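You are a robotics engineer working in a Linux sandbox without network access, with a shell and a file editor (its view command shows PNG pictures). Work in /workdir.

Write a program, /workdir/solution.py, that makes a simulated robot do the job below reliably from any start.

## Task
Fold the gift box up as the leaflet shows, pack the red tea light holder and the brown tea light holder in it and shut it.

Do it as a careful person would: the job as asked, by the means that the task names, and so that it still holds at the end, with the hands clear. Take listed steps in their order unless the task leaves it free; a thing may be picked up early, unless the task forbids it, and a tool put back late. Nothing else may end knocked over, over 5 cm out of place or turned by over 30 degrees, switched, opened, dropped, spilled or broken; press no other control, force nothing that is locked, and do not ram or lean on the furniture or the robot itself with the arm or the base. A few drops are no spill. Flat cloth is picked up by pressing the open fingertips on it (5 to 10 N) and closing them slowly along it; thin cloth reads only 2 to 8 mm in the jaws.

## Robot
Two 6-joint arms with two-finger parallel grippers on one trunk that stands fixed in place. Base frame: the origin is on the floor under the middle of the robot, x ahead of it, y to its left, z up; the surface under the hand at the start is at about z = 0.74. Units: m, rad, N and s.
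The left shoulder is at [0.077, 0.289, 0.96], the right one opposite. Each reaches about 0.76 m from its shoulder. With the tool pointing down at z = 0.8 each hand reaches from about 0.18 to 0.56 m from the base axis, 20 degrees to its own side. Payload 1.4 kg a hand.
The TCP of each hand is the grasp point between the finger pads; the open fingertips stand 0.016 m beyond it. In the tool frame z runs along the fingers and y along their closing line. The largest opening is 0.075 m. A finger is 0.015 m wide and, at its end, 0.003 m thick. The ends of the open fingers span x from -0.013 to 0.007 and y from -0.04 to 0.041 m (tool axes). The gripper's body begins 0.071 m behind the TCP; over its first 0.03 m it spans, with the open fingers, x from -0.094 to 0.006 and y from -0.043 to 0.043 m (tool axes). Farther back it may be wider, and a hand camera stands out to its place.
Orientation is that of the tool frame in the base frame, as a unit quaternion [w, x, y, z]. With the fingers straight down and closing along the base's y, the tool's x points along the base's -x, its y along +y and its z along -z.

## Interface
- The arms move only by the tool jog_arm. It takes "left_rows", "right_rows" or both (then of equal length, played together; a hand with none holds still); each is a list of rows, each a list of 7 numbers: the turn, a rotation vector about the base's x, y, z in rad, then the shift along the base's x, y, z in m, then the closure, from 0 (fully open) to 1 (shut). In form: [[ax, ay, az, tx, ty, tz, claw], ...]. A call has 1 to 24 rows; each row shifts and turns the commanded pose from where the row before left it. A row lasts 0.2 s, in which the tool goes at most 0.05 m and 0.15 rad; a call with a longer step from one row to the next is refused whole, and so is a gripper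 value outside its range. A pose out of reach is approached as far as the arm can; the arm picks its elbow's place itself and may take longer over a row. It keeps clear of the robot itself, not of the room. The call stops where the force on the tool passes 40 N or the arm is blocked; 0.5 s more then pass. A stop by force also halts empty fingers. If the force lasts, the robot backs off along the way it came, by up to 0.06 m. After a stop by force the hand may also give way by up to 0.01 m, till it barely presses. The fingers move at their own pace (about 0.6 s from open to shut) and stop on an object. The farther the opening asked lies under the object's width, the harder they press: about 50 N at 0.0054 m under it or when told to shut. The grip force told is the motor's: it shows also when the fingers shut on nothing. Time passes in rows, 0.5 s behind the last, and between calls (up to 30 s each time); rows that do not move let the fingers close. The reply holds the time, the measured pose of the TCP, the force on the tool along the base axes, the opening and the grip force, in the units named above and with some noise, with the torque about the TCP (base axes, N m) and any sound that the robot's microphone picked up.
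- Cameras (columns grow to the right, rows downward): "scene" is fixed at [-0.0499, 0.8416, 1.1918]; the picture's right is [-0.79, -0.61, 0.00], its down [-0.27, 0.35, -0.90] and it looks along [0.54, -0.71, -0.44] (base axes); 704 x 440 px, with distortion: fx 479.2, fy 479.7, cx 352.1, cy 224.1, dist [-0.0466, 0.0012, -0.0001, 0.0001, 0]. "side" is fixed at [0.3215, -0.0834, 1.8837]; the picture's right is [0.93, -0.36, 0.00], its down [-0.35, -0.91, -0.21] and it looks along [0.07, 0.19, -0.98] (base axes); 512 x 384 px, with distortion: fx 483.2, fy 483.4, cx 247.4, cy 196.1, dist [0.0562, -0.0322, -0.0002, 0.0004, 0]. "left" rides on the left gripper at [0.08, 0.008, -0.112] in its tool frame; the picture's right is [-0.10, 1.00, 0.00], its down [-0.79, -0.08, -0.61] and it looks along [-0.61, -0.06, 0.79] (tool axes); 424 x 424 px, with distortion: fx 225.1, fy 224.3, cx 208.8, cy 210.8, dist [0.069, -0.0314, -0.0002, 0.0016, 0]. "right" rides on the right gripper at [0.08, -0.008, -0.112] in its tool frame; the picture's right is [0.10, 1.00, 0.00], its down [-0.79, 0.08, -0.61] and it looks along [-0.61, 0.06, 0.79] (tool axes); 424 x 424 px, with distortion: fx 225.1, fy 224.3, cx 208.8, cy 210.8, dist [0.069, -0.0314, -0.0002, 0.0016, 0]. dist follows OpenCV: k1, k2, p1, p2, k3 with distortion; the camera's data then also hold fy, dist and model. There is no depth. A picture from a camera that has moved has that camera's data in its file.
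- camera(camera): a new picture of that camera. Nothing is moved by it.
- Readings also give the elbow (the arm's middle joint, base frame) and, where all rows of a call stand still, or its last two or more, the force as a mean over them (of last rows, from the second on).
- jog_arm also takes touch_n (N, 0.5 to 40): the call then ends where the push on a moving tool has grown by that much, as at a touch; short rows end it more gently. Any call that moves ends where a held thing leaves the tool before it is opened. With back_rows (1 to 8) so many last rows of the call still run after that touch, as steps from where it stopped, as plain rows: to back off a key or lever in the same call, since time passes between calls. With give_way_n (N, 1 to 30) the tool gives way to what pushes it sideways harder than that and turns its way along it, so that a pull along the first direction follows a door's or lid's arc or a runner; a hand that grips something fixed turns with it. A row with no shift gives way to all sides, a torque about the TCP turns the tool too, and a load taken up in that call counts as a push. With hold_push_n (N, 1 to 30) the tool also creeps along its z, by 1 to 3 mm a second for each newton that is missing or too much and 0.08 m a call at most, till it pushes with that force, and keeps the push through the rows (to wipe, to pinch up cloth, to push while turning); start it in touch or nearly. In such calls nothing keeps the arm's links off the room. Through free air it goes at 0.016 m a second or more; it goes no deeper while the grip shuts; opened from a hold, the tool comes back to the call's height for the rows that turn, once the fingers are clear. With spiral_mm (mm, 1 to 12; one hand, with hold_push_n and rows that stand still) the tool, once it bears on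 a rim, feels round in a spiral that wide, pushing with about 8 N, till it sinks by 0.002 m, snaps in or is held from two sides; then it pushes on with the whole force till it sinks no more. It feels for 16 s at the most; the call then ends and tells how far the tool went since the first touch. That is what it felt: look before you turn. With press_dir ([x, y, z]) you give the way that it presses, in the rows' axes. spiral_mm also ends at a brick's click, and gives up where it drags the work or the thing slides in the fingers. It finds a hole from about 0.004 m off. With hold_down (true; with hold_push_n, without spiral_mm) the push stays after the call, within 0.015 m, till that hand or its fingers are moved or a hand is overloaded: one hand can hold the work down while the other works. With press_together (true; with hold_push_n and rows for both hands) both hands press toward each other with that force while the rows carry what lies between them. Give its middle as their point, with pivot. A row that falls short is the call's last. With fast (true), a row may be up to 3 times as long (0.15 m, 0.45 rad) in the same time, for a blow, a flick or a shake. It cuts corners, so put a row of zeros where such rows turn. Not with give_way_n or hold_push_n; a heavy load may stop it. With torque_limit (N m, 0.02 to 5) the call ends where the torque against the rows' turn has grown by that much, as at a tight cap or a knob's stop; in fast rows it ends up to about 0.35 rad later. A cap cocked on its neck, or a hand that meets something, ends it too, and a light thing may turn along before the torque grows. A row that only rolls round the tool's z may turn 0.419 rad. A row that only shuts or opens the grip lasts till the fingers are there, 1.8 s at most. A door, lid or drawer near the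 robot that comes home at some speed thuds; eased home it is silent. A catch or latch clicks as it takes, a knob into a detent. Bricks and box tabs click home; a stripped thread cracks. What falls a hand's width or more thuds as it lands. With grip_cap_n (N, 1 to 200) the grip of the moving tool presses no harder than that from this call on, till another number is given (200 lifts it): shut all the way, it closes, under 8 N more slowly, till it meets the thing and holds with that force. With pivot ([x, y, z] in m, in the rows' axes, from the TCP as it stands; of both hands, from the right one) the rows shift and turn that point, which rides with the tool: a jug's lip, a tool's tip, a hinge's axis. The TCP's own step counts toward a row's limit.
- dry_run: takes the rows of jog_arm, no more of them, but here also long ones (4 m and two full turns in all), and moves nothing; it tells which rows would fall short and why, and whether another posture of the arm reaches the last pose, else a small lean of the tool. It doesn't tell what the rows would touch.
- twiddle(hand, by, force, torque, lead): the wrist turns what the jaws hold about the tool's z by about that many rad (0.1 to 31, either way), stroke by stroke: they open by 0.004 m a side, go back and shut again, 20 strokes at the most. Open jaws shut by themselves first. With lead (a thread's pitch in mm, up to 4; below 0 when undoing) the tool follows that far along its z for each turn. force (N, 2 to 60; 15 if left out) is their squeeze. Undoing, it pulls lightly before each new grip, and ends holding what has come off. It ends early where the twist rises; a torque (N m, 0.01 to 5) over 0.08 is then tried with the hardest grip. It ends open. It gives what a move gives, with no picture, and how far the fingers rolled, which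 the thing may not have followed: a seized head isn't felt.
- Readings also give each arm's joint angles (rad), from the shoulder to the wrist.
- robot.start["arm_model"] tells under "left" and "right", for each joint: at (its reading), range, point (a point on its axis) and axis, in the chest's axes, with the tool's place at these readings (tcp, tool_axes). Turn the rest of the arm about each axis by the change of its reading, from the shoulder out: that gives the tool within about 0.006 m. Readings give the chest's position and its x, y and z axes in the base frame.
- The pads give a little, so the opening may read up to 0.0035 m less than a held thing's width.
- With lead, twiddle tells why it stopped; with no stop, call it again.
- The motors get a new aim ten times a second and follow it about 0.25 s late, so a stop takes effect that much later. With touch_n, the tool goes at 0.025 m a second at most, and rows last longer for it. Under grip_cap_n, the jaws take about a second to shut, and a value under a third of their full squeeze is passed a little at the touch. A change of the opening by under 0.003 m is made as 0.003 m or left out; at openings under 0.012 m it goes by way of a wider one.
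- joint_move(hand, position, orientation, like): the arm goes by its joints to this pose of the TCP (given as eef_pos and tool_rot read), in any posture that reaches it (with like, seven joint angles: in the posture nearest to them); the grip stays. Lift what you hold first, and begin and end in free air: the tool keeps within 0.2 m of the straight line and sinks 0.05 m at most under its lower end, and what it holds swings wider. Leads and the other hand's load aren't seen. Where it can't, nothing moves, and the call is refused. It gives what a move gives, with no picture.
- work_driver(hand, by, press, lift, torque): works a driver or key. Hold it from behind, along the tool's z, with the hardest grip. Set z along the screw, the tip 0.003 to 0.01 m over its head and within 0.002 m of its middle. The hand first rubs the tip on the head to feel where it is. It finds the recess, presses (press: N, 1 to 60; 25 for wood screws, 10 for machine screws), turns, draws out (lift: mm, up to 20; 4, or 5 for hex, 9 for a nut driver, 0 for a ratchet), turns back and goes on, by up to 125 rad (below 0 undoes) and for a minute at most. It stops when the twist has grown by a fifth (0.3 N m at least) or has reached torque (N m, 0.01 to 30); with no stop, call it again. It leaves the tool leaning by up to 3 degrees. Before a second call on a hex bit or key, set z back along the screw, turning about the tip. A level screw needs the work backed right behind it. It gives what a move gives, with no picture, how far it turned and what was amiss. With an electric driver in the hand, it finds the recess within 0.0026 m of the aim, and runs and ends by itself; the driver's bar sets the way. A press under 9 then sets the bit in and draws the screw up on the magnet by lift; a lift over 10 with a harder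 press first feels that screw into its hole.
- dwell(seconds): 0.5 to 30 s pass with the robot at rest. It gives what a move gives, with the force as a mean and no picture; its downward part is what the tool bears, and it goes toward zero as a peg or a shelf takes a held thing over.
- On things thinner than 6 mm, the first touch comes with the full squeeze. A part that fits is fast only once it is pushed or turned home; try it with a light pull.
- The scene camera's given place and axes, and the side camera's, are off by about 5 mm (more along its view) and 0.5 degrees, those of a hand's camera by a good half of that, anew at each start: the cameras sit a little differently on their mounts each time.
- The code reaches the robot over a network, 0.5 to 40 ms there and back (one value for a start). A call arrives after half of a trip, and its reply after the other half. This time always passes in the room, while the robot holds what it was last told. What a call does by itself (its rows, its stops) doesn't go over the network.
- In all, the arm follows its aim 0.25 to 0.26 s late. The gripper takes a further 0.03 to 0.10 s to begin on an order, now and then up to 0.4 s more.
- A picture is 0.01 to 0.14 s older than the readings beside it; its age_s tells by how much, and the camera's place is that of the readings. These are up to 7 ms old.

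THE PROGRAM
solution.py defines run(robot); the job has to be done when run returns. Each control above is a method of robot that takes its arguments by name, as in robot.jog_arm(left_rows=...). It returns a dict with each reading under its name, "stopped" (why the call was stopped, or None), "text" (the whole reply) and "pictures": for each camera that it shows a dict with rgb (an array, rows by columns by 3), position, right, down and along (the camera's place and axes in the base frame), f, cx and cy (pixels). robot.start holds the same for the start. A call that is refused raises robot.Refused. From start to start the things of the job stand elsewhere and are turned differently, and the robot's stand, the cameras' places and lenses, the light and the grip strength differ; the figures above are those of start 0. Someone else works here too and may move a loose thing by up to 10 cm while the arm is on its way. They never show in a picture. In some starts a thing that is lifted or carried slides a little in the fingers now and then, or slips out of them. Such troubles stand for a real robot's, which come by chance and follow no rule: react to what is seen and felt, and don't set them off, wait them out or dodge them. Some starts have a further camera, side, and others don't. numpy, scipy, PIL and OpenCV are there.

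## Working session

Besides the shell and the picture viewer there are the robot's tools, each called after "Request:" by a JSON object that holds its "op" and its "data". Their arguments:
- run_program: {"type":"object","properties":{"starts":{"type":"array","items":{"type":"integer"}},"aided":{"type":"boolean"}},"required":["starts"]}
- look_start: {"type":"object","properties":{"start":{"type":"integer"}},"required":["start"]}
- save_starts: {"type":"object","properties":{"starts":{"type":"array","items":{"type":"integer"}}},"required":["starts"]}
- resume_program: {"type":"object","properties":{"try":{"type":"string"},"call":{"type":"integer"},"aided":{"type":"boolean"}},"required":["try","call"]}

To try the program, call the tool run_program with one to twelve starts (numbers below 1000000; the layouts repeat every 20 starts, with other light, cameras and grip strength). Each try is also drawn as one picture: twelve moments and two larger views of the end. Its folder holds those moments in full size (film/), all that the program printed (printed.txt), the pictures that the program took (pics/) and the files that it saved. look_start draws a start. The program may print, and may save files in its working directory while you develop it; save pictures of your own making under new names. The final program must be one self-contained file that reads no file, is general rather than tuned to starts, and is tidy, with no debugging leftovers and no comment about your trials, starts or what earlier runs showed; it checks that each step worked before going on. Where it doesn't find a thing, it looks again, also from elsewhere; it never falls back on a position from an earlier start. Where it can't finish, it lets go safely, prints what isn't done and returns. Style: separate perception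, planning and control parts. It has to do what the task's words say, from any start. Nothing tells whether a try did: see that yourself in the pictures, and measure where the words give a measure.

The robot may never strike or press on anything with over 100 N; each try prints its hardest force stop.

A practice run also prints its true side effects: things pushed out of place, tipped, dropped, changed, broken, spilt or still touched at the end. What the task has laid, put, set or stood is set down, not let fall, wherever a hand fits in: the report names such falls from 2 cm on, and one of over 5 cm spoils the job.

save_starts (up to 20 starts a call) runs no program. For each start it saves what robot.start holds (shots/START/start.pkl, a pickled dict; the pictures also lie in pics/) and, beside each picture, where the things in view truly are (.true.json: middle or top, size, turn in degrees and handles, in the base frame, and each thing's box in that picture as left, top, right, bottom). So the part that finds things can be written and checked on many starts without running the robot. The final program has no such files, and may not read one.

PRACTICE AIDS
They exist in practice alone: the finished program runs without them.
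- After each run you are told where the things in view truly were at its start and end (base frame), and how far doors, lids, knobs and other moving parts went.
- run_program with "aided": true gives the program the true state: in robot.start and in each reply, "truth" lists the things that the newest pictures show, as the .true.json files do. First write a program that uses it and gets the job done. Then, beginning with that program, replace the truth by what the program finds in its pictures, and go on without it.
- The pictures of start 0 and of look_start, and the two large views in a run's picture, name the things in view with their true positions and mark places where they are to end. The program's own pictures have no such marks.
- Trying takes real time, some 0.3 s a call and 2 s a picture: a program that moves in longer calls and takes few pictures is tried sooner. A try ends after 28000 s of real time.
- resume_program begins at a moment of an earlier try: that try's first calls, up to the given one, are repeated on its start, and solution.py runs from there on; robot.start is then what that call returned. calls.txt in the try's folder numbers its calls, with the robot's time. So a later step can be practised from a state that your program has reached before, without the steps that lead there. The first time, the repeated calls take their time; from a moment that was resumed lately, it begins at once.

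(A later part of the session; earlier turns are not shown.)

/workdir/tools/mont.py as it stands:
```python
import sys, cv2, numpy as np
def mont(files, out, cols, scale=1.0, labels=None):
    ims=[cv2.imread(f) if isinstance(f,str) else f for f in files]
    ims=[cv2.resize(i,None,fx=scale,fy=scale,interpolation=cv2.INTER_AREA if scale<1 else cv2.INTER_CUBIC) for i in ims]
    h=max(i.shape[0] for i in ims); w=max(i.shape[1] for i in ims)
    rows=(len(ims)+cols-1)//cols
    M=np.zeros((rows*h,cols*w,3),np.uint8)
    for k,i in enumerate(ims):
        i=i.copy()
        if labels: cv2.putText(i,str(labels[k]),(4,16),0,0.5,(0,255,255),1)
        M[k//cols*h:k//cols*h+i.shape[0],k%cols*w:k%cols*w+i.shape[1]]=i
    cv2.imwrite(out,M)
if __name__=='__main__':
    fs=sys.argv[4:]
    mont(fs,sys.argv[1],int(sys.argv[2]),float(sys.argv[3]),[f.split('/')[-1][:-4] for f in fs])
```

```bash
cd /workdir && cat src/50_planning.py | sed -n 340,700p; cat dev/harness.py; cat tools/l
```

```text
    flip: int
    pitch: float
    along: float
    roll: float

    def aim(self, site, tip, roll, opening, force=(0, 0)):
        """The aim that has the outer fingertip at a point."""
        return tip_aim(site, (tip[0], self.along, tip[1]), attitude(self.flip, roll, self.pitch), opening,
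                       self.flip, (force[0], 0, force[1]))

    def raising(self, site, angle, push=0.0, back_off=0.0):
        up = polar(1, self.roll + 90)
        if angle < self.roll + 90:
            tip = polar(53.5, angle + 3) - 14 * up
        else:
            tip = polar(39.5, angle) + polar(HALF_CARD, angle - 90)
        return self.aim(site, np.maximum(tip + (back_off, 0), (0, 2)), self.roll, OPEN, polar(push, angle + 90))

    def folding(self, site):
        steps = ((40, self.roll, 48, -8, 0), (39, -27, 45, -5, -5), (33, -13, 41, -3, -8), (28, -3, 37, -2, -8),
                 (24, 0, 30, -2, -6), (20, 0, 20, -1, -4), (18, 0, 10, 0, -2))
        return [self.aim(site, (HALF_CARD, height), roll, opening, force) for height, roll, opening, *force in steps]


def roll_over_options(planner):
    site = BLANK.crease_frame(planner.tracker.panel_poses(), "front wall")
    start, options = planner.tracker.angle("front wall"), []
    for flip, pitch, along, roll in product((1, -1), (0, -12, 12, -24, 24), (20, 0, 40), (-42, -36)):
        fold = RollOver(flip, pitch, along * flip, roll)
        first = fold.raising(site, start, back_off=10)
        aims = [first.raised(70), first, fold.raising(site, 90, 8), *fold.folding(site)[2::2]]
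        options.append(Option(fold, aims, abs(pitch) / 100 + abs(along - 20) / 400 + (roll + 42) / 40))
    return planner.rate_card_room(options, moving_with("front wall") + ["near front ear", "far front ear"])


@dataclass
class Pinch:
    """The jaws take an upright wall from above, to slide the box over the table."""

    name: str
    flip: int
    pitch: float
    along: float

    def aim(self, tracker, opening):
        site = BLANK.crease_frame(tracker.panel_poses(), self.name)
        middle = -3.3 if self.name == "front wall" else 30 / np.tan(np.radians(tracker.angle(self.name)))
        height = 19 if self.name.endswith("wing") else 25
        return tip_aim(site, (middle, self.along, height), attitude(self.flip, 0, self.pitch), opening)


def pinch_options(planner):
    tracker, options = planner.tracker, []
    for name in ("near side", "far side", "front wall", "near wing", "far wing"):
        if 55 < tracker.angle(name) < 110 and (tracker.angle("back wall") < 5 or not name.endswith("wing")):
            pinches = [Pinch(name, *choice) for choice in product((1, -1), (0, -15, 15, -28, 28), (0, -30, 30))]
            options += planner.rate_card_room(
                [Option(pinch, [pinch.aim(tracker, 34).raised(55), pinch.aim(tracker, 34)],
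                        abs(pinch.pitch) / 150 + abs(pinch.along) / 500 + 0.1 * name.endswith("wing"))
                 for pinch in pinches], [name, "wall top", "inner wall"])
    return options


def part_way(box, motion, share):
    """The motions that take the box these shares of the way, turning it about its middle."""
    middle, share = box[:3, 3], np.asarray(share, float)
    yaw = np.arctan2(motion[..., 1, 0], motion[..., 0, 0])
    shift = place(motion, middle) - middle
    return frame(origin=shift * share[..., None]) @ pivot(turn(Z, yaw * share), middle)


def relocation(planner, works, helps, to_beat):
    """A motion of the box that gives a step more room, with the plan for sliding it there; else None."""
    tracker, box = planner.tracker, planner.tracker.box
    goals = np.array(list(product(range(240, 461, 18), range(-100, 301, 33), range(-45, 46, 15))), float)
    motions = frame(spin(Z, goals[:, 2]), np.c_[goals[:, :2], np.full(len(goals), box[2, 3])]) @ inverse(box)
    edges = place(tracker.panel_poses()[BLANK.edge_panel], BLANK.edge_point)[::5]
    least = np.minimum(planner.room.clearance(edges) - 3, 14)
    for share in (1, 0.75, 0.5, 0.25):
        moved = carry(part_way(box, motions, share), edges)
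        motions = motions[(planner.room.clearance(moved) > (least if share < 1 else 10)).all(1)]
    motions = motions[place(motions, box[:3, 3])[:, 0] > planner.room.front + 55]
    pinches = pinch_options(planner)
    if not (len(motions) and pinches and works):
        return None
    slides = np.array([np.minimum(planner.merits(side, pinches, motions), planner.merits(side, pinches)) for side in SIDES])
    effort = np.linalg.norm(carry(motions, edges) - edges, axis=-1).max(1) / 2000
    effort += np.maximum(0.5 - slides.max((0, 2)), 0)
    motions, slides, effort = motions[effort < 1], slides[:, effort < 1], effort[effort < 1]
    hopes = np.array([planner.merits(side, works, motions).max(1) for side in SIDES])
    if helps:
        some = helps[::1 + len(helps) // 60]
        hopes = np.minimum(hopes, [planner.merits(other(side), some, motions).max(1) + 0.1 for side in SIDES])
    hopes, best = hopes.max(0) - effort, None
    for i in np.argsort(-hopes)[:40]:
        if hopes[i] <= to_beat:
            break
        merit = planner.choose(works, helps, motions[i], to_beat=to_beat + effort[i]).merit - effort[i]
        if merit > to_beat + 0.01:
            side, k = np.unravel_index(slides[:, i].argmax(), slides[:, i].shape)
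            to_beat, best = merit, (motions[i], Plan(merit, SIDES[side], pinches[k]))
    return best


def posed(tracker, **angles):
    """The panels' poses with some angles changed."""
    state = tracker.state.copy()
    for name, degrees in angles.items():
        state[3 + BLANK.index[name.replace("_", " ")]] = np.radians(degrees)
    return tracker.panel_poses(state)


@dataclass
class Swing:
    """The jaws lift the lid by its flap until a gap stays under it; one finger then pushes it upright."""

    flip: int
    pitch: float
    along: float
    roll: float

    LIFT = 52.0

    def lifting(self, tracker, elevation, opening):
        give = min(elevation / 2.2, 14)
        site = BLANK.crease_frame(posed(tracker, back_wall=elevation - give, lid=give), "flap")
        flap = tracker.angle("flap") - give / 4
        x, z = polar(16, flap)
        return tip_aim(site, (x, self.along, z), attitude(self.flip, flap - 90, self.pitch), opening)

    def pushing(self, site, start):
        """Aims from behind the lid's edge, under it and up; the site is the back wall's crease."""
        under = max(start - 8, 2.5)
        tips = [polar(240, under), polar(190, under + 1)] + [polar(174, a) for a in np.linspace(start + 10, 104, 8)]
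        return [tip_aim(site, (x, self.along, z), attitude(self.flip, self.roll, self.pitch), OPEN, self.flip,
                        (-push, 0, 0)) for (x, z), push in zip(tips, np.linspace(0, 2, len(tips)))]


def swing_options(planner):
    tracker, options = planner.tracker, []
    site = BLANK.crease_frame(tracker.panel_poses(), "back wall")
    for choice in product((1, -1), (0, -12, 12, -24, 24), (0, -30, 30), (-42, -34)):
        swing = Swing(*choice)
        first = swing.lifting(tracker, 0, 26)
        aims = [first.backed(45), first, swing.lifting(tracker, swing.LIFT, 0), *swing.pushing(site, 14)[::3]]
        options.append(Option(swing, aims, abs(swing.pitch) / 100 + abs(swing.along) / 400 + (swing.roll + 42) / 60))
    return planner.rate_card_room(options, ["flap", "lid"])


LID_HINGE = np.array([0.0, 47.9])
LID_LENGTH = 152.5


@dataclass
class Straddle:
    """One finger swings the lid down while the other comes to back the box from behind.

    Points are in the frame of the back wall's crease; `gape` is the angle by which the lid is open.
    """

    flip: int
    pitch: float
    along: float
    roll: float

    LEVER = 58.0

    def aim(self, site, tip, opening=OPEN, force=(0, 0)):
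        return tip_aim(site, (tip[0], self.along, tip[1]), attitude(self.flip, self.roll, self.pitch), opening,
                       -self.flip, (force[0], 0, force[1]))

    def on_lid(self, site, gape, press=0.0, backing=None):
        tip = LID_HINGE + polar(self.LEVER, 180 - gape) + polar(HALF_CARD + 1, 90 - gape)
        opening = OPEN if backing is None else (HALF_CARD - tip[0]) / np.cos(np.radians(self.roll))
        return self.aim(site, tip, opening, polar(press, 270 - gape) - (backing or 0, 0))

    def behind(self, site):
        return self.aim(site, (125, 112))


def straddle_options(planner):
    site, options = BLANK.crease_frame(planner.tracker.panel_poses(), "back wall"), []
    for flip, pitch, along, roll in product((1, -1), (0, -12, 12, -24, 24), (0, -30, 30), (-32,)):
        straddle = Straddle(flip, pitch, along, roll)
        aims = [straddle.behind(site), straddle.on_lid(site, 90, 2), straddle.on_lid(site, 25, 3, 4),
                straddle.on_lid(site, 0, 5)]
        options.append(Option(straddle, aims, abs(pitch) / 100 + abs(along) / 400))
    return options


@dataclass
class Tuck:
    """Shut fingers stop the box from the front, then push the flap in over the front wall.

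    Points are in the frame of the back wall's crease.
    """

    flip: int
    pitch: float
    along: float
    roll: float

    def aim(self, site, tip, push=0.0):
        return tip_aim(site, (tip[0], self.along, tip[1]), attitude(self.flip, self.roll, self.pitch), 0.0,
                       force=(push, 0, 0))

    def stop(self, site, push=0.0, back_off=0.0):
        return self.aim(site, (-167.5 - back_off, 36), push)

    def on_flap(self, site, gape, angle, push=0.0, back_off=0.0):
        way = 180 - gape + angle
        tip = LID_HINGE + polar(LID_LENGTH, 180 - gape) + polar(28, way) + polar(4 + back_off, way - 90)
        return self.aim(site, tip, push)


def tuck_options(planner):
    site, options = BLANK.crease_frame(planner.tracker.panel_poses(), "back wall"), []
    for flip, pitch, along, roll in product((1, -1), (0, -12, 12, -24, 24), (0, -25, 25), (40,)):
        tuck = Tuck(flip, pitch, along, roll)
        aims = [tuck.stop(site, 0, 15).raised(60), tuck.stop(site, 3), tuck.on_flap(site, 25, 60, 0, 22),
                tuck.on_flap(site, 18, 112, 5)]
        options.append(Option(tuck, aims, abs(pitch) / 100 + abs(along) / 400))
    return options


@dataclass
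class Grasp:
    """The jaws lie across a holder whose underside is at `foot`, the fingertips level with that."""

    foot: np.ndarray
    yaw: float
    pitch: float

    PADS = np.array([-2.0, 0.0, 8.0])
    PITCHES = (0, -14, 14, -27, 27, -38, 38)
    HOVER = 80.0
    LOOSE = 67.0

    def aim(self, opening, press=0.0):
        rotation = spin(Z, self.yaw) @ attitude(1, 0, self.pitch)
        origin = self.foot + 10 * Z - rotate(rotation, self.PADS)
        return Aim(frame(rotation, origin), opening, -press * Z, self.PADS)


def grasp_options(planner, spots, pitch, opening, yaws=24):
    """Ways for the hand to stand at one of some spots, each given with its cost, holding a holder there."""
    options = []
    for (foot, cost), yaw in product(spots, np.arange(yaws) * 360 / yaws):
        grasp = Grasp(foot, yaw, pitch)
        aim = grasp.aim(opening, 3)
        options.append(Option(grasp, [aim.raised(grasp.HOVER), aim], cost + abs(pitch) / 150))
    return planner.rate_card_room(options, spare=0.2)


def carry_plan(planner, foot, spots):
    """The best way for one hand to take a holder to one of some spots; the setting down is the plan's help."""
    best = Plan()
    for pitch in Grasp.PITCHES:
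        if best.merit >= 1 - abs(pitch) / 150:
            break
        picks, sets = grasp_options(planner, [(foot, 0)], pitch, OPEN), None
        for side in SIDES:
            pick = planner.choose(picks, sides=[side])
            if pick.merit > best.merit:
                sets = grasp_options(planner, spots, pitch, Grasp.LOOSE) if sets is None else sets
                put = planner.choose(sets, sides=[side])
                if min(pick.merit, put.merit) > best.merit:
                    best = Plan(min(pick.merit, put.merit), side, pick.work, put.work)
    return best


def box_spots(tracker, packed):
    """Places for a holder on the box's floor, clear of the walls and of those already packed."""
    spots = [(place(tracker.box, (way * x, y, HALF_CARD)), abs(x - 38) / 100 + abs(y - 5) / 200)
             for way, x, y in product((-1, 1), (38, 44, 30), (5, 22, -10))]
    return [spot for spot in spots if all(np.linalg.norm(spot[0] - holder.foot) > 68 for holder in packed)]


def table_spots(planner):
    """Free places for a holder on the table, each with its distance from the box."""
    feet = np.array(list(product(np.arange(planner.room.front + 45, 480, 35), range(-420, 200, 35), [TABLE])))
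    edges = place(planner.tracker.panel_poses()[BLANK.edge_panel], BLANK.edge_point)
    hull = cv2.convexHull(np.float32(edges[:, :2]))
    apart = -np.array([cv2.pointPolygonTest(hull, tuple(foot[:2]), True) for foot in feet])
    free = (apart > 55) & (planner.room.clearance(feet) > 55)
    return list(zip(feet[free], apart[free]))


def viewing_options(target, distances=(450, 410, 370), leans=(0, 12, 24)):
    """Ways for a hand to stand above a point so that its camera has it in the clear."""
    options, sight = [], rotate(spin(-Y, 14), Z)
    for (rotation, _), distance in product(leaning(leans, 12, 6), distances):
        eye = target - rotate(rotation, sight) * distance
        aim = Aim(frame(rotation, eye - rotate(rotation, (80, 0, -112))), OPEN)
        cost = abs(distances[0] - distance) / 300 + (1 + rotation[0, 0]) / 3 + 1 + rotate(rotation, sight)[2]
        options.append(Option(None, [aim], cost))
    return options


def inspection_plan(planner, names, lenses, tried):
    """The view that tells most about the named panels, from a place well away from those tried."""
    tracker, poses, best = planner.tracker, planner.tracker.panel_poses(), Plan()
    chosen = np.isin(BLANK.edge_panel, [BLANK.index[name] for name in names])
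    target = place(poses[BLANK.edge_panel], BLANK.edge_point)[chosen].mean(0)
    options = [option for option in viewing_options(target, (240, 300), (0, 20, 35))
               if option.aims[0].pose[2, 3] > TABLE + 95
               and all(abs(option.aims[0].pose - pose)[:3, :3].max() > 0.5 for pose in tried)]
    options = planner.rate_card_room(options, spare=2)
    for side in SIDES:
        merits = planner.merits(side, options) + [option.cost * 0.8 for option in options]
        for k in np.argsort(-merits)[:120:4]:
            if merits[k] > 0.3:
                view = lenses[side]
                view.reading = tracker.joints_for(side, options[k].aims[0].pose)[1]
                merit = merits[k] - tracker.doubt_after(view, names)
                best = max(best, Plan(merit, side, options[k]), key=lambda plan: plan.merit)
    return best
"""dev wrapper: logs calls, truth, overlays; checkpoints for resume"""
import pickle,time,traceback,os,sys
from viz import *
import lib
np.set_printoptions(precision=1,suppress=True,linewidth=200)
class Rec:
    def __init__(s,robot,n=0):
        s.robot=robot;s.start=robot.start;s.Refused=robot.Refused;s.n=n;s.truth={};s.box=None;s.extra=[];s.seen(robot.start)
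    def seen(s,r):
        s.fresh=tangles(r.get('truth'));s.truth.update(s.fresh)
        for t in r.get('truth') or []:
            if t['name']=='gift box': s.box=(round(t['centre'][0]*1000),round(t['centre'][1]*1000),round(t['centre'][2]*1000)-741,t['yaw'],t['tilt'])
        std={'stopped','text','clock','truth','pictures','chest position','chest axes','taken','arm_model'}
        s.extra+=[(s.n,k,v) for k,v in r.items() if k not in std and not k.startswith(('left_','right_')) and 'joints allow' not in k]
    def __getattr__(s,name):
        f=getattr(s.robot,name)
        def g(**k):
            s.n+=1;r=f(**k);s.seen(r);return r
        return g
class H:
    job=None;rec=None;out=None;last='left';looks=[];verbose=False
def p(*a): print(*a,file=H.out,flush=True)
def fmt(a): return f'{a:.1f}' if isinstance(a,(float,np.floating)) else str(a.round(1)) if isinstance(a,np.ndarray) else str(a)
def status():
    b=H.job.body;s=H.last;T=b.tracker;pt=getattr(H,'pt',fingertip(0,0.))
    M=inverse(T.box)@b.pose(s);F=T.box[:3,:3].T@b.force(s,pt);ex=H.rec.extra;H.rec.extra=[]
    return f"{s[0]} {fmt(place(M,pt))} F{F.round().astype(int)} w{b.opening(s):.0f} | "+' '.join(f'{SH[k]}{v:.0f}'+'?'*(k not in H.rec.fresh) for k,v in H.rec.truth.items() if abs(v)>1.5 and (H.watch is None or SH[k] in H.watch))+(f' {ex}'[:150] if ex and 'stops so far' not in str(ex) and 'stopped' not in str(ex) else '')
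H.watch=None
def note(*w): p(H.rec.n,*map(fmt,w),'|',status())
lib.note=note
_move=Body.move_together
def move(self,paths,*a,**k):
    H.last=list(paths)[-1];H.pt=paths[H.last][-1].point;H.pts={**getattr(H,'pts',{}),**{s:v[-1].point for s,v in paths.items()}}
    self.__dict__.setdefault('clicks',0)
    try:_move(self,paths,*a,**k)
    except Halted as e: note('HALT',e);raise
    if H.verbose: note('.')
Body.move_together=move
_obs=Tracker.observe
def observe(self,view,search=0.):
    side,reading=view.side,view.reading
    before=(self.state.copy(),self.covariance.copy(),dict(self.correction));h0=inverse(self.box)@self.hand_pose(side,reading);vague=[n for n in BLANK.names if self.doubt(n)>2]
    ok=_obs(self,view,search);h1=inverse(self.box)@self.hand_pose(side,reading);H.last=side
    cv2.imwrite(f'look{H.rec.n:03d}.jpg',overlay(view,self.panel_poses()))
    tr=H.rec.truth
    H.looks.append((H.rec.n,side,view.data,np.packbits(view.usable),reading,view.mount,before,dict(tr),H.rec.box,search,np.median(H.job.body.table_colours[side],0),set(H.rec.fresh)))
    e=np.r_[self.state[:2],np.degrees(self.state[2])]-np.array(H.rec.box or (0,)*5)[[0,1,3]]
    p(H.rec.n,'  look',side[0],f'q{self.quality:.2f}/{overlap(view,self.panel_poses()):.2f} j{(h1[:3,3]-h0[:3,3]).round().astype(int)}',' '.join(f'{SH[n]}{self.angle(n):.0f}~{self.doubt(n):.0f}({tr.get(n,np.nan):.0f}{"?"*(n not in H.rec.fresh)})' for n in BLANK.names[1:] if n in vague or (n in H.rec.fresh and abs(self.angle(n)-tr[n])>3)),'err',e.round().astype(int))
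    return ok
Tracker.observe=observe
def mark(tag):
    b=H.job.body;r=b.robot;b.robot=None;rep=b.reply;b.reply={k:v for k,v in rep.items() if k!='pictures'}
    pickle.dump((H.job,H.rec.n,H.rec.truth),open(f'ck{H.rec.n}.pkl','wb'));b.robot=r;b.reply=rep
    p(H.rec.n,'=== MARK',tag,'t',round(rep['clock']),' '.join(f'{SH[k]}{v:.0f}' for k,v in H.rec.truth.items() if abs(v)>1.5),H.rec.box)
def begin(robot,ck=None):
    H.out=open('out.txt','w');H.rec=Rec(robot)
    if ck:
        H.job,H.rec.n,tr=pickle.load(open('/workdir/runs/'+ck,'rb'));H.job.body.robot=H.rec;H.rec.truth={**tr,**H.rec.truth}
    else: H.job=Job(H.rec)
    return H.job
def guarded(f):
    def run(robot):
        t=time.time()
        try: f(robot)
        except BaseException: p(traceback.format_exc()[-1500:])
        p('wall',round(time.time()-t),'clock',H.job.body.reply['clock'],'n',H.rec.n)
        pickle.dump(H.looks,open('looks.pkl','wb'))
    return run
def snap(cam='scene'): 
    r=H.rec.camera(camera=cam);cv2.imwrite(f'snap{H.rec.n:03d}.jpg',r['pictures'][cam]['rgb'][...,::-1])
def both(*w):
    b=H.job.body;T=b.tracker;x,y,_,yaw,tilt=H.rec.box;B=frame(spin(Z,yaw),(x,y,741.5));o=[]
    for s in SIDES:
        pt=H.pts.get(s,fingertip(0,0.));o.append(f"{s[0]}{place(inverse(B)@b.pose(s),pt).round().astype(int)} F{(B[:3,:3].T@b.force(s,pt)).round().astype(int)} w{b.opening(s):.0f}")
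    p(H.rec.n,*map(fmt,w),*o,' '.join(f'{SH[k]}{v:.0f}'+'?'*(k not in H.rec.fresh) for k,v in H.rec.truth.items() if SH[k] in 'B D LW RW P'.split()),H.rec.box)
lib.both=both
TAGS='survey S1 S2 E1 E2 E3 E4 T F R W1 W2 P B H1 H2 D'.split()+['x']*9
def drive(robot,ck=None,first=None,last=None):
    j=begin(robot,ck);on=first is None
    try:
        for tag,step in zip(TAGS,j.steps()):
            on=on or tag==first
            if not on: continue
            step();mark(tag)
            if tag==last: break
    except Unfinished as e: p('UNFINISHED',e);mark('fail')
    snap()
    return j
#!/bin/bash
# l RUN [from] [to] : compact log
awk -v a=${2:-0} -v b=${3:-99999} '{n=$1+0} (n>=a&&n<=b)||$1!~/^[0-9]/' /workdir/runs/$1/out.txt | sed 's/\[([0-9]*, .stops.*//; s/  */ /g; s/\[ /[/g; s/flip=//; s/pitch=/p/; s/along=/a/; s/roll=/r/; s/length=[0-9.]*, lead=[0-9.]*, //; s/np.float64//g' | cut -c1-${W:-170}
```

```bash
cd /workdir && W=150 tools/l 050_start31 | grep -v " grip \| top " | head -150; cat dev/viz.py
```

```text
20 look l q0.89/0.98 j[-10 22 -5] err [-2 -6 -3]
20 look l q0.95/0.96 j[13 -6 1] err [-11 -4 -1]
20 look l q0.94/0.93 j[0 3 -2] err [-13 -5 -1]
20 look l q0.94/0.88 j[0 -2 1] err [-14 -5 -1]
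20 look l q0.93/0.90 j[2 2 -1] err [-14 -5 -1]
20 look r q0.92/0.92 j[-8 -6 -12] err [-12 -1 0]
20 look r q0.92/0.96 j[-3 -1 -1] err [-11 0 0]
20 look r q0.72/0.88 j[7 6 1] err [-13 -3 0]
20 look r q0.85/0.93 j[0 2 -2] err [-13 -4 0]
20 look r q0.85/0.65 j[1 -1 0] err [-13 -4 0]
20 survey 215.0 [280.3 -141.5 740. ] [436.6 -136.1 740. ] | r [-184. -645.8 260.6] F[0 0 0] w75 | 
20 === MARK survey t 32 (389, 175, 0, 4.0, 0)
20 plan left 1.0 Stroke(1, p0, a0, r38) None | r [-184. -645.8 260.6] F[0 0 0] w75 | 
23 look l q0.89/0.99 j[-5 1 -8] err [-12 -5 0]
31 look l q0.84/0.99 j[-1 -2 -1] R14~3(18) err [-11 -5 0]
41 look l q0.86/0.99 j[4 1 1] R31~1(33) err [-10 -5 -1]
50 look l q0.83/0.99 j[0 0 0] R47~1(49) err [-11 -5 -1]
60 look l q0.85/0.99 j[1 1 0] R59~1(61) err [-11 -5 -1]
70 look l q0.79/0.99 j[-3 1 -1] R87~1(85) RF-0~0(-7) RB-0~0(-7) err [-9 -6 -1]
70 === MARK S1 t 145 R85 RB-7 RF-7 (386, 175, 1, 4.0, 0)
70 plan left 0.8 Stroke(-1, p0, a0, r38) None | l [38. 1.2 40.1] F[0 0 0] w75 | R85 RB-7 RF-7
73 look l q0.79/0.98 j[5 2 2] RF-0~0(-7) RB-0~0(-7) err [-10 -7 -1]
77 HALT stopped in row 3 (left hand): the force on the tool passed its limit at 40 N (the readings are from after the stop); the commanded pose is now
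79 look l q0.79/0.98 j[2 -1 0] L2~3(0) RF-0~0(-7) RB-0~0(-7) err [-11 -6 -1]
84 HALT stopped in row 2 (left hand): the force on the tool passed its limit at 40 N (the readings are from after the stop); the commanded pose is now
86 look l q0.80/0.98 j[1 0 0] L2~3(0) RF-0~0(-7) RB-0~0(-7) err [-12 -6 -1]
92 HALT stopped in row 1 (left hand): the force on the tool passed its limit at 40 N (the readings are from after the stop); the commanded pose is now
94 look l q0.80/0.98 j[2 -1 0] L5~3(0) RF-0~0(-7) RB-0~0(-7) err [-12 -6 0]
99 HALT stopped in row 2 (left hand): the force on the tool passed its limit at 40 N (the readings are from after the stop); the commanded pose is now
101 look l q0.79/0.98 j[2 1 0] L3~3(0) RF-0~0(-7) RB-0~0(-7) err [-13 -7 0]
106 HALT stopped in row 3 (left hand): the force on the tool passed its limit at 40 N (the readings are from after the stop); the commanded pose is no
108 look l q0.79/0.98 j[2 -2 -1] L3~3(0) RF-0~0(-7) RB-0~0(-7) err [-13 -5 0]
117 look l q0.75/0.98 j[1 1 -1] L17~3(18) RF-0~0(-7) RB-0~0(-7) err [-13 -5 0]
117 slide left Pinch(name='far side', 1, p0, a0) [384. 197.] 0.0 1.0 | l [-73.8 3.1 43. ] F[0 0 0] w75 | L18 R85 RB-7 RF-7
120 look l q0.82/0.98 j[-6 -1 1] L18~2(18) RF-0~0(-7) RB-0~0(-7) err [-10 -5 0]
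128 look l q0.82/0.98 j[-3 1 0] RF-0~0(-7) RB-0~0(-7) err [-9 -6 0]
128 plan left 1.0 Stroke(1, p0, a0, r38) None | l [85.4 1.2 94.1] F[0 0 0] w75 | L18 R85 RB-7 RF-7
131 look l q0.86/0.98 j[5 1 2] RF-0~0(-7) RB-0~0(-7) err [-10 -6 0]
141 look l q0.81/0.98 j[-2 1 0] L28~1(31) RF-0~0(-7) RB-0~0(-7) err [-12 -7 0]
150 look l q0.82/0.98 j[0 -1 0] L41~1(44) RF-0~0(-7) RB-0~0(-7) err [-11 -6 0]
159 look l q0.80/0.98 j[-1 1 -1] L61~1(64) RF-0~0(-7) RB-0~0(-7) err [-10 -7 0]
165 HALT stopped in row 16 (left hand): the held thing left the tool; the commanded pose is now the measured one | l [-71. 1.3 21.9] F[0 0 0] w21 | L1
167 look l q0.81/0.96 j[-7 0 1] L72~1(72) RF-0~0(-7) RB-0~0(-7) err [-14 -8 -1]
176 look l q0.92/0.98 j[4 -1 0] L89~1(83) RF-0~0(-7) RB-0~0(-7) err [-16 -7 -1]
176 === MARK S2 t 322 L83 R85 RB-7 RF-7 (409, 203, 0, 1.0, 0)
176 plan right 0.7 Twist(name='near front ear', 1, p0, limit=75) [4. 105. 1.5] | l [-42.9 -1.3 43.7] F[0 0 0] w74 | L83 R85 RB-7 RF-7
179 look l q0.82/0.99 j[0 -1 -3] L89~1(83) RB-0~0(-7) err [-16 -6 0]
186 look r q0.73/0.97 j[0 0 -13] L89~0(83) RB-0~0(-7) err [-15 -4 0]
194 turned 75 | r [-40.7 -86.5 35.5] F[-1 0 -1] w2 | L84 LF73 R85 RB-7 RF-7?
197 look r q0.76/0.99 j[-7 -2 4] L88~2(82) LF34~1(34) RB-0~0(-7) err [-14 -3 0]
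198 plan right 0.7 Twist(name='near front ear', -1, p-12, limit=140.71884152352033) [50. 184. 1.5] | l [-4.6 105.5 19.3] F[0 0 0] w0 | L82 LF34 R85 RB
201 look l q0.85/0.98 j[-4 0 2] L88~2(82) RB-0~0(-7) err [-13 -3 0]
207 look r q0.71/0.95 j[2 -3 1] L88~2(82) RB-0~0(-7) err [-13 -2 0]
214 turned 140.7 | r [-68.2 -58.7 28.1] F[-2 -2 5] w3 | L84 B-2 LF141 R85? RB-7 RF-7? D2
218 look r q0.90/0.95 j[-1 -1 -1] L84~1(84) LF85~1(84) RB-0~0(-7) err [-11 0 0]
219 === MARK E1 t 412 L84 LF84 R85 RB-7 RF-7 (408, 203, 1, 1.0, 0)
219 plan left 0.5 Twist(name='far front ear', 1, p0, limit=140.71884152352033) [-50.4 -161.2 2.7] | l [46.3 181.6 19.7] F[0 0 0] w0 | L84 LF84 R85? RB
221 look r q0.85/0.89 j[3 9 0] RF-0~0(-7) RB-0~0(-7) err [-11 1 0]
228 look l q0.70/0.97 j[-1 5 -5] RF-0~0(-7) RB-0~0(-7) err [-10 -1 0]
234 turned 140.7 | l [60.9 -44.9 30.5] F[0 0 2] w3 | L84 LF84 R85 RB-7 RF140
238 look l q0.90/0.99 j[1 -1 1] R83~1(85) RF83~1(84) RB-0~0(-7) err [-10 -2 0]
239 === MARK E2 t 462 L84 LF84 R85 RB-7 RF84 (408, 200, 1, 0.0, 0)
239 plan left 0.9 Twist(name='near back ear', -1, p0, limit=140.71884152352033) [4. -165. 1.5] | r [-55.1 -171.9 16.6] F[0 0 0] w0 | L84 LF84 R85 RB-7
243 look r q0.83/0.98 j[-2 -2 0] err [-9 1 1]
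250 look l q0.85/0.99 j[1 0 4] RB-0~0(-7) err [-9 0 1]
258 turned 140.7 | l [-72.8 55.1 33.7] F[0 0 0] w3 | L82 LB140 LF84 R85 RB-7 RF84
262 look l q0.93/0.99 j[0 1 -1] L82~1(83) LB83~1(84) RB-0~0(-7) err [-8 0 1]
263 === MARK E3 t 520 L83 LB84 LF84 R85 RB-7 RF84 (408, 200, 1, 0.0, 0)
263 slide left Pinch(name='near side', 1, p0, a0) [366. 197.] -0.0 0.8 | r [-4.5 -168.2 13.6] F[0 0 0] w0 | L83 LB84 LF84 R85 RB-7 RF84
267 look l q0.82/0.97 j[3 1 0] RB-0~0(-7) err [-9 -1 1]
274 look l q0.89/0.98 j[4 -2 0] RB-0~0(-7) err [-9 -3 0]
274 plan left 0.9 Twist(name='far back ear', 1, p0, limit=140.71884152352033) [4. -165. 1.5] | l [-85.4 -0.9 95.4] F[0 0 -2] w75 | L84 LB84 LF84 R85 R
276 look r q0.84/0.99 j[2 -3 0] RB-0~0(-7) err [-9 -2 0]
282 look l q0.87/0.98 j[-1 -2 -2] R82~0(85) RB-0~0(-7) err [-9 -1 1]
287 turned 140.7 | l [62.5 44. 31. ] F[0 1 3] w3 | L84 LB84 LF84 R81 RB140 RF83
291 look l q0.90/1.00 j[2 1 -1] R80~1(81) RB83~1(83) err [-10 -1 1]
292 === MARK E4 t 595 L84 LB84 LF84 R81 RB83 RF83 (370, 201, 1, 0.0, 0)
292 plan left 1.0 Stroke(-1, p0, a-20, r38) None | r [-4.4 -168.1 11.2] F[0 0 0] w0 | L84 LB84 LF84 R81 RB83 RF83
296 look l q0.82/0.99 j[0 5 -2] err [-10 -2 1]
305 look l q0.81/0.99 j[2 -4 1] T3~3(5) I2~4(-0) R80~1(86) err [-14 -5 1]
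315 look l q0.81/0.99 j[1 -2 0] T5~3(8) I4~4(1) R80~1(86) err [-15 -5 1]
324 look l q0.80/0.98 j[1 -6 0] T8~3(13) I7~4(3) R80~1(86) err [-16 -6 2]
334 look l q0.80/0.98 j[1 -7 0] T10~3(17) I9~4(4) R80~1(86) err [-16 -6 2]
343 look l q0.83/0.98 j[-1 -4 0] T14~3(23) I12~4(5) R80~1(86) err [-13 -4 1]
352 look l q0.78/0.98 j[0 0 0] T17~4(33) I16~4(5) R80~1(86) err [-12 -3 1]
362 look l q0.73/0.98 j[1 -2 0] T17~4(40) I16~4(6) R80~1(86) err [-11 -1 1]
371 look l q0.67/0.98 j[0 -1 0] T17~4(41) I16~4(6) R80~1(86) err [-11 0 1]
380 look l q0.66/0.98 j[0 -1 0] T18~4(44) I17~4(6) R80~1(86) err [-10 1 1]
389 look l q0.71/0.98 j[0 -1 0] T25~3(53) I24~3(6) R80~1(86) err [-10 1 1]
399 look l q0.86/0.98 j[0 0 1] T44~3(85) I44~4(6) R80~1(85) err [-10 1 0]
403 look r q0.88/0.95 j[0 1 1] T43~3(85) I44~3(6) R80~1(85) err [-9 1 0]
406 look l q0.87/0.95 j[0 -1 1] T44~3(85) I43~3(6) R80~1(85) err [-9 1 0]
406 === MARK T t 788 L83 LB83 LF84 T85 R85 I6 RB83 RF84 (397, 218, 1, -11.0, 0)
406 plan left 1.0 Stroke(-1, p0, a-20, r38) None | l [-17.3 -146.4 124.4] F[0 0 0] w75 | L83 LB83 LF84 T85 R85 I6 RB83 RF84
408 look l q0.71/0.96 j[0 1 0] T44~3(85) I44~3(6) R80~1(85) err [-9 1 0]
417 look l q0.84/0.97 j[0 4 -1] F34~2(17) T45~3(85) I43~3(6) R80~1(85) err [-10 -2 0]
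417 === MARK F t 803 L83 F17 LB83 LF84 T85 R85 I6 RB82 RF83 (398, 218, 0, -11.0, 0)
417 slide left Pinch(name='far side', 1, p0, a0) [312. 65.] 0.0 0.6 | l [-22.1 -65. 40.1] F[0 0 0] w75 | L83 F17 LB83 LF84 T85 R85 I6 RB82 RF83
420 look l q0.75/0.97 j[-1 -2 1] F33~1(17) T45~3(85) I42~3(6) R81~0(85) err [-10 -2 0]
430 look l q0.75/0.97 j[-7 1 -2] F34~1(16) T45~3(85) I42~3(6) R81~0(86) err [-11 -5 0]
430 plan right 0.7 RollOver(-1, p12, a0, r-42) [-0. 54.8 4. ] | l [84.4 -0.9 92.7] F[0 0 -1] w75 | L83 F16 LB83 LF84 T85 R86 I6 RB82 RF84
432 look l q0.83/0.96 j[-1 2 0] F34~1(16) T45~3(85?) I42~3(6) R81~0(86) err [-10 -6 0]
438 look r q0.75/0.96 j[-2 7 0] F32~1(16) T45~2(85) I43~3(6) R81~0(86) err [-9 -8 0]
441 start | r [-0.2 -126. 20.3] F[0 0 0] w75 | L83 F16 LB83 LF84 T85 R86 I6 RB82 RF83
442 raised | r [4.9 -52.6 59. ] F[0 0 -1] w75 | L83 F19 LB83 LF84 T85 R86 I6 RB82 RF83
443 fold | r [5.3 -52.6 60.4] F[0 0 -1] w48 | L83 F19 LB83 LF84 T85 R86 I6 RB82 RF83
444 fold | r [6.7 -67.8 35.2] F[0 0 -1] w44 | L83 F17 LB83 LF84 T85 R86 I6 RB82 RF83
445 fold | r [6.1 -75. 13.9] F[0 -1 1] w42 | L83 F13 LB83 LF84 T83 R86 I5 RB82 RF83
446 fold | r [6.9 -75.8 7.6] F[0 0 0] w39 | L83 F13 LB83 LF84 T83 R86 I5 RB82 RF83
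447 fold | r [6.2 -73. 8.5] F[0 0 1] w30 | L83 F13 LB83 LF84 T83 R85 I5 RB82 RF85
448 fold | r [0.8 -78.5 5.3] F[1 -1 3] w21 | L83 F13 LB83 LF84 T83 R85 I5 RB82 RF84
449 fold | r [-1.9 -84.3 8.5] F[1 -1 1] w10 | L83 F13 LB83 LF84 T83 R85 I5 RB82 RF84
450 down | r [8.7 -71. -3.5] F[0 0 0] w26 | L83 F13 LB83 LF84 T82 R85 I5 RB82 RF88
451 squeezed | r [9. -66.9 -4. ] F[-1 1 2] w1 | L83 F13 LB83 LF84 T82 R86 I5 RB82 RF91
453 clicks 0 | l [-5.3 65.5 24.9] F[0 0 0] w0 | L83 F14 LB83 LF84 T77 R85 I4 RB82 RF84
454 look r q0.88/0.96 j[3 -13 0] F20~3(14) T40~6(77) I39~5(4) L84~1(83) LF82~1(84) R82~2(85) RF84~1(84) err [-8 -4 0]
454 plan right 0.4 RollOver(-1, p0, a0, r-42) [-0. 55.2 2.5] | r [-6.8 -91.1 76.6] F[0 0 0] w30 | L83 F14 LB83 LF84 T77 R85 I4 RB82 RF84
458 look l q0.88/0.97 j[4 -3 0] F21~3(14) T39~6(77) I39~5(4) R81~1(85) err [-9 -3 1]
463 look r q0.85/0.97 j[0 2 0] F17~2(14) T42~6(77) I41~5(4) R81~1(85) err [-9 -3 1]
465 start | r [0.7 -132. 8.2] F[0 0 0] w75 | L83 F14 LB83 LF84 T77 R85 I4 RB82 RF84
466 raised | r [5.2 -49.3 62.7] F[0 0 0] w75 | L82 F34 LB83 LF84 T86 R84 I6 RB82 RF84
467 fold | r [5.5 -49. 64.3] F[0 -1 0] w48 | L82 F34 LB83 LF84 T86 R84 I6 RB82 RF84
468 fold | r [2.4 -64.4 38.5] F[0 -1 1] w45 | L82 F28 LB83 LF84 T88 R84 I6 RB82 RF84
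469 fold | r [0.8 -73.9 18.6] F[0 -1 1] w42 | L82 F21 LB83 LF84 T86 R84 I6 RB82 RF84
470 fold | r [0.4 -75.8 9.7] F[0 -1 2] w39 | L82 F24 LB83 LF84 T84 R84 I6 RB82 RF84
471 fold | r [1. -71.7 9.9] F[0 -1 2] w30 | L82 F25 LB83 LF84 T84 R84 I6 RB82 RF84
472 fold | r [-2.4 -76.5 7.7] F[1 -1 2] w20 | L82 F25 LB83 LF84 T84 R84 I6 RB82 RF84
473 fold | r [-3.6 -81.8 8.7] F[1 -1 1] w9 | L82 F25 LB83 LF84 T84 R84 I6 RB82 RF84
474 down | r [-6.5 -71.1 0. ] F[1 0 -1] w26 | L82 F25 LB83 LF84 T81 R92 I5 RB82 RF94
475 squeezed | r [-3.9 -59.6 1.1] F[1 -1 2] w0 | L82 F25 LB83 LF84 T81 R91 I5 RB82 RF105
477 clicks 0 | l [-8.4 54.8 24.6] F[0 0 0] w0 | L82 F25 LB83 LF84 T77 R86 I4 RB82 RF84
478 look r q0.87/0.97 j[3 -6 1] F38~2(25) T30~7(77) I29~6(4) L83~0(82) LF82~1(84) R82~2(86) RF81~1(84) err [-7 -2 0]
478 plan right 0.7 RollOver(-1, p12, a0, r-42) [-0. 54.8 4. ] | r [-0. -81.9 74.9] F[0 0 0] w30 | L82 F25 LB83 LF84 T77 R86 I4 RB82 RF84
482 look l q0.78/0.95 j[1 4 0] F39~2(25) T29~7(77) I29~6(4) err [-8 -4 0]
488 look r q0.65/0.90 j[0 2 -3] F39~2(25) T29~7(77) I29~6(4) R82~1(86) err [-8 -4 0]
491 start | r [1.5 -121.6 26.1] F[0 0 0] w75 | L82 F25 LB83 LF84 T77 R86 I4 RB82 RF84
492 raised | r [7. -50.7 59.9] F[0 0 0] w75 | L82 F34 LB83 LF84 T86 R84 I6 RB82 RF84
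493 fold | r [6.8 -51.2 60.9] F[0 0 0] w48 | L82 F34 LB83 LF84 T86 R84 I6 RB82 RF84
494 fold | r [8.5 -64.8 37.1] F[0 0 -1] w45 | L82 F25 LB83 LF84 T93 R84 I6 RB82 RF84
495 fold | r [8.1 -71.8 18.1] F[0 0 -1] w42 | L82 F20 LB83 LF84 T87 R86 I6 RB82 RF83
496 fold | r [5.1 -74.2 12.3] F[0 0 -1] w37 | L82 F22 LB83 LF84 T84 R90 I5 RB82 RF83
497 fold | r [4.5 -71.7 10.3] F[0 0 0] w30 | L82 F25 LB83 LF84 T84 R89 I5 RB82 RF83
498 fold | r [2.3 -73.7 7.1] F[1 -1 1] w20 | L82 F24 LB83 LF84 T84 R88 I5 RB82 RF78
499 fold | r [-0.2 -80.9 8.5] F[1 -1 1] w10 | L82 F24 LB83 LF84 T81 R86 I5 RB82 RF75
500 down | r [2.3 -71.8 4.7] F[1 1 -4] w26 | L82 F22 LB83 LF84 T81 R85 I5 RB82 RF72
501 squeezed | r [0.9 -64.6 2.1] F[1 0 3] w0 | L82 F24 LB83 LF84 T81 R85 I5 RB82 RF73
503 clicks 0 | l [-11.1 58.5 25. ] F[0 0 0] w0 | L82 F24 LB83 LF84 T73 R82 I4 RB82 RF68
504 look r q0.78/0.96 j[5 -6 1] F35~2(24) T35~7(73) I30~6(4) L80~1(82) LF82~1(84) R80~2(82) RF88~2(68) err [-6 -2 0]
504 plan right 0.6 RollOver(-1, p12, a0, r-42) [-0. 54.8 4. ] | r [-5.1 -84.3 76.5] F[0 0 0] w30 | L82 F24 LB83 LF84 T73 R82 I4 RB82 RF68
507 look l q0.82/0.95 j[2 2 0] F35~2(24) T35~6(73) I30~6(4) RF88~2(68) err [-8 -4 0]
from lib import *
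import lib
TN={'left side':'near side','right side':'far side','left front ear':'near front ear','right front ear':'far front ear','left back ear':'near back ear','right back ear':'far back ear','front wall':'front wall','wall top':'wall top','inner wall':'inner wall','back wall':'back wall','lid':'lid','left lid wing':'near wing','right lid wing':'far wing','lid flap':'flap'}
SH=dict(zip(TN.values(),'L R LF RF LB RB F T I B D LW RW P'.split()))
def tangles(tr): return {TN[t['name'][9:]]:t['now'] for t in tr or [] if t['name'][9:] in TN}
def overlay(view,poses,z=2,mask=True):
    im=view.rgb.copy()
    if mask: im[view.usable==0]=im[view.usable==0]*.6+(0,0,60)
    im=cv2.resize(im.astype(np.uint8)[...,::-1],None,fx=z,fy=z,interpolation=cv2.INTER_CUBIC).copy()
    e=Edges(view,poses);f,_=e.match(2.)
    for p,k,o in zip(e.pixel,e.kind,f):
        c=[(0,255,0),(255,255,0),(255,0,255),(255,128,0),(0,255,255)][k] if o else (0,0,255)
        cv2.circle(im,tuple(int(x) for x in (p+.5)*z),1,c,-1)
    return im
def tile(ims,cols,path='/workdir/view/a.png'):
    h=max(i.shape[0] for i in ims);w=max(i.shape[1] for i in ims);ims=[cv2.copyMakeBorder(i,0,h-i.shape[0],0,w-i.shape[1],0) for i in ims]
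    ims+=[ims[0]*0]*(-len(ims)%cols);cv2.imwrite(path,np.vstack([np.hstack(ims[i:i+cols]) for i in range(0,len(ims),cols)]))
```

```bash
cd /workdir && ls runs/050_start31 | head -30 | tr '\n' ' '; python3 tools/mont.py view/a.png 2 0.9 runs/050_start31/look{176,305,352,417}.jpg; sed -n 74,79p runs/050_start31/calls.txt | cut -c1-400
```

```text
calls.txt ck176.pkl ck20.pkl ck219.pkl ck239.pkl ck263.pkl ck292.pkl ck406.pkl ck417.pkl ck528.pkl ck70.pkl film film.png look020.jpg look023.jpg look031.jpg look041.jpg look050.jpg look060.jpg look070.jpg look073.jpg look079.jpg look086.jpg look094.jpg look101.jpg look108.jpg look117.jpg look120.jpg look128.jpg look131.jpg 74 150.6 s jog_arm
75 151.9 s jog_arm
76 153.5 s jog_arm
77 154.7 s jog_arm
78 156.0 s jog_arm
79 156.0 s camera
```

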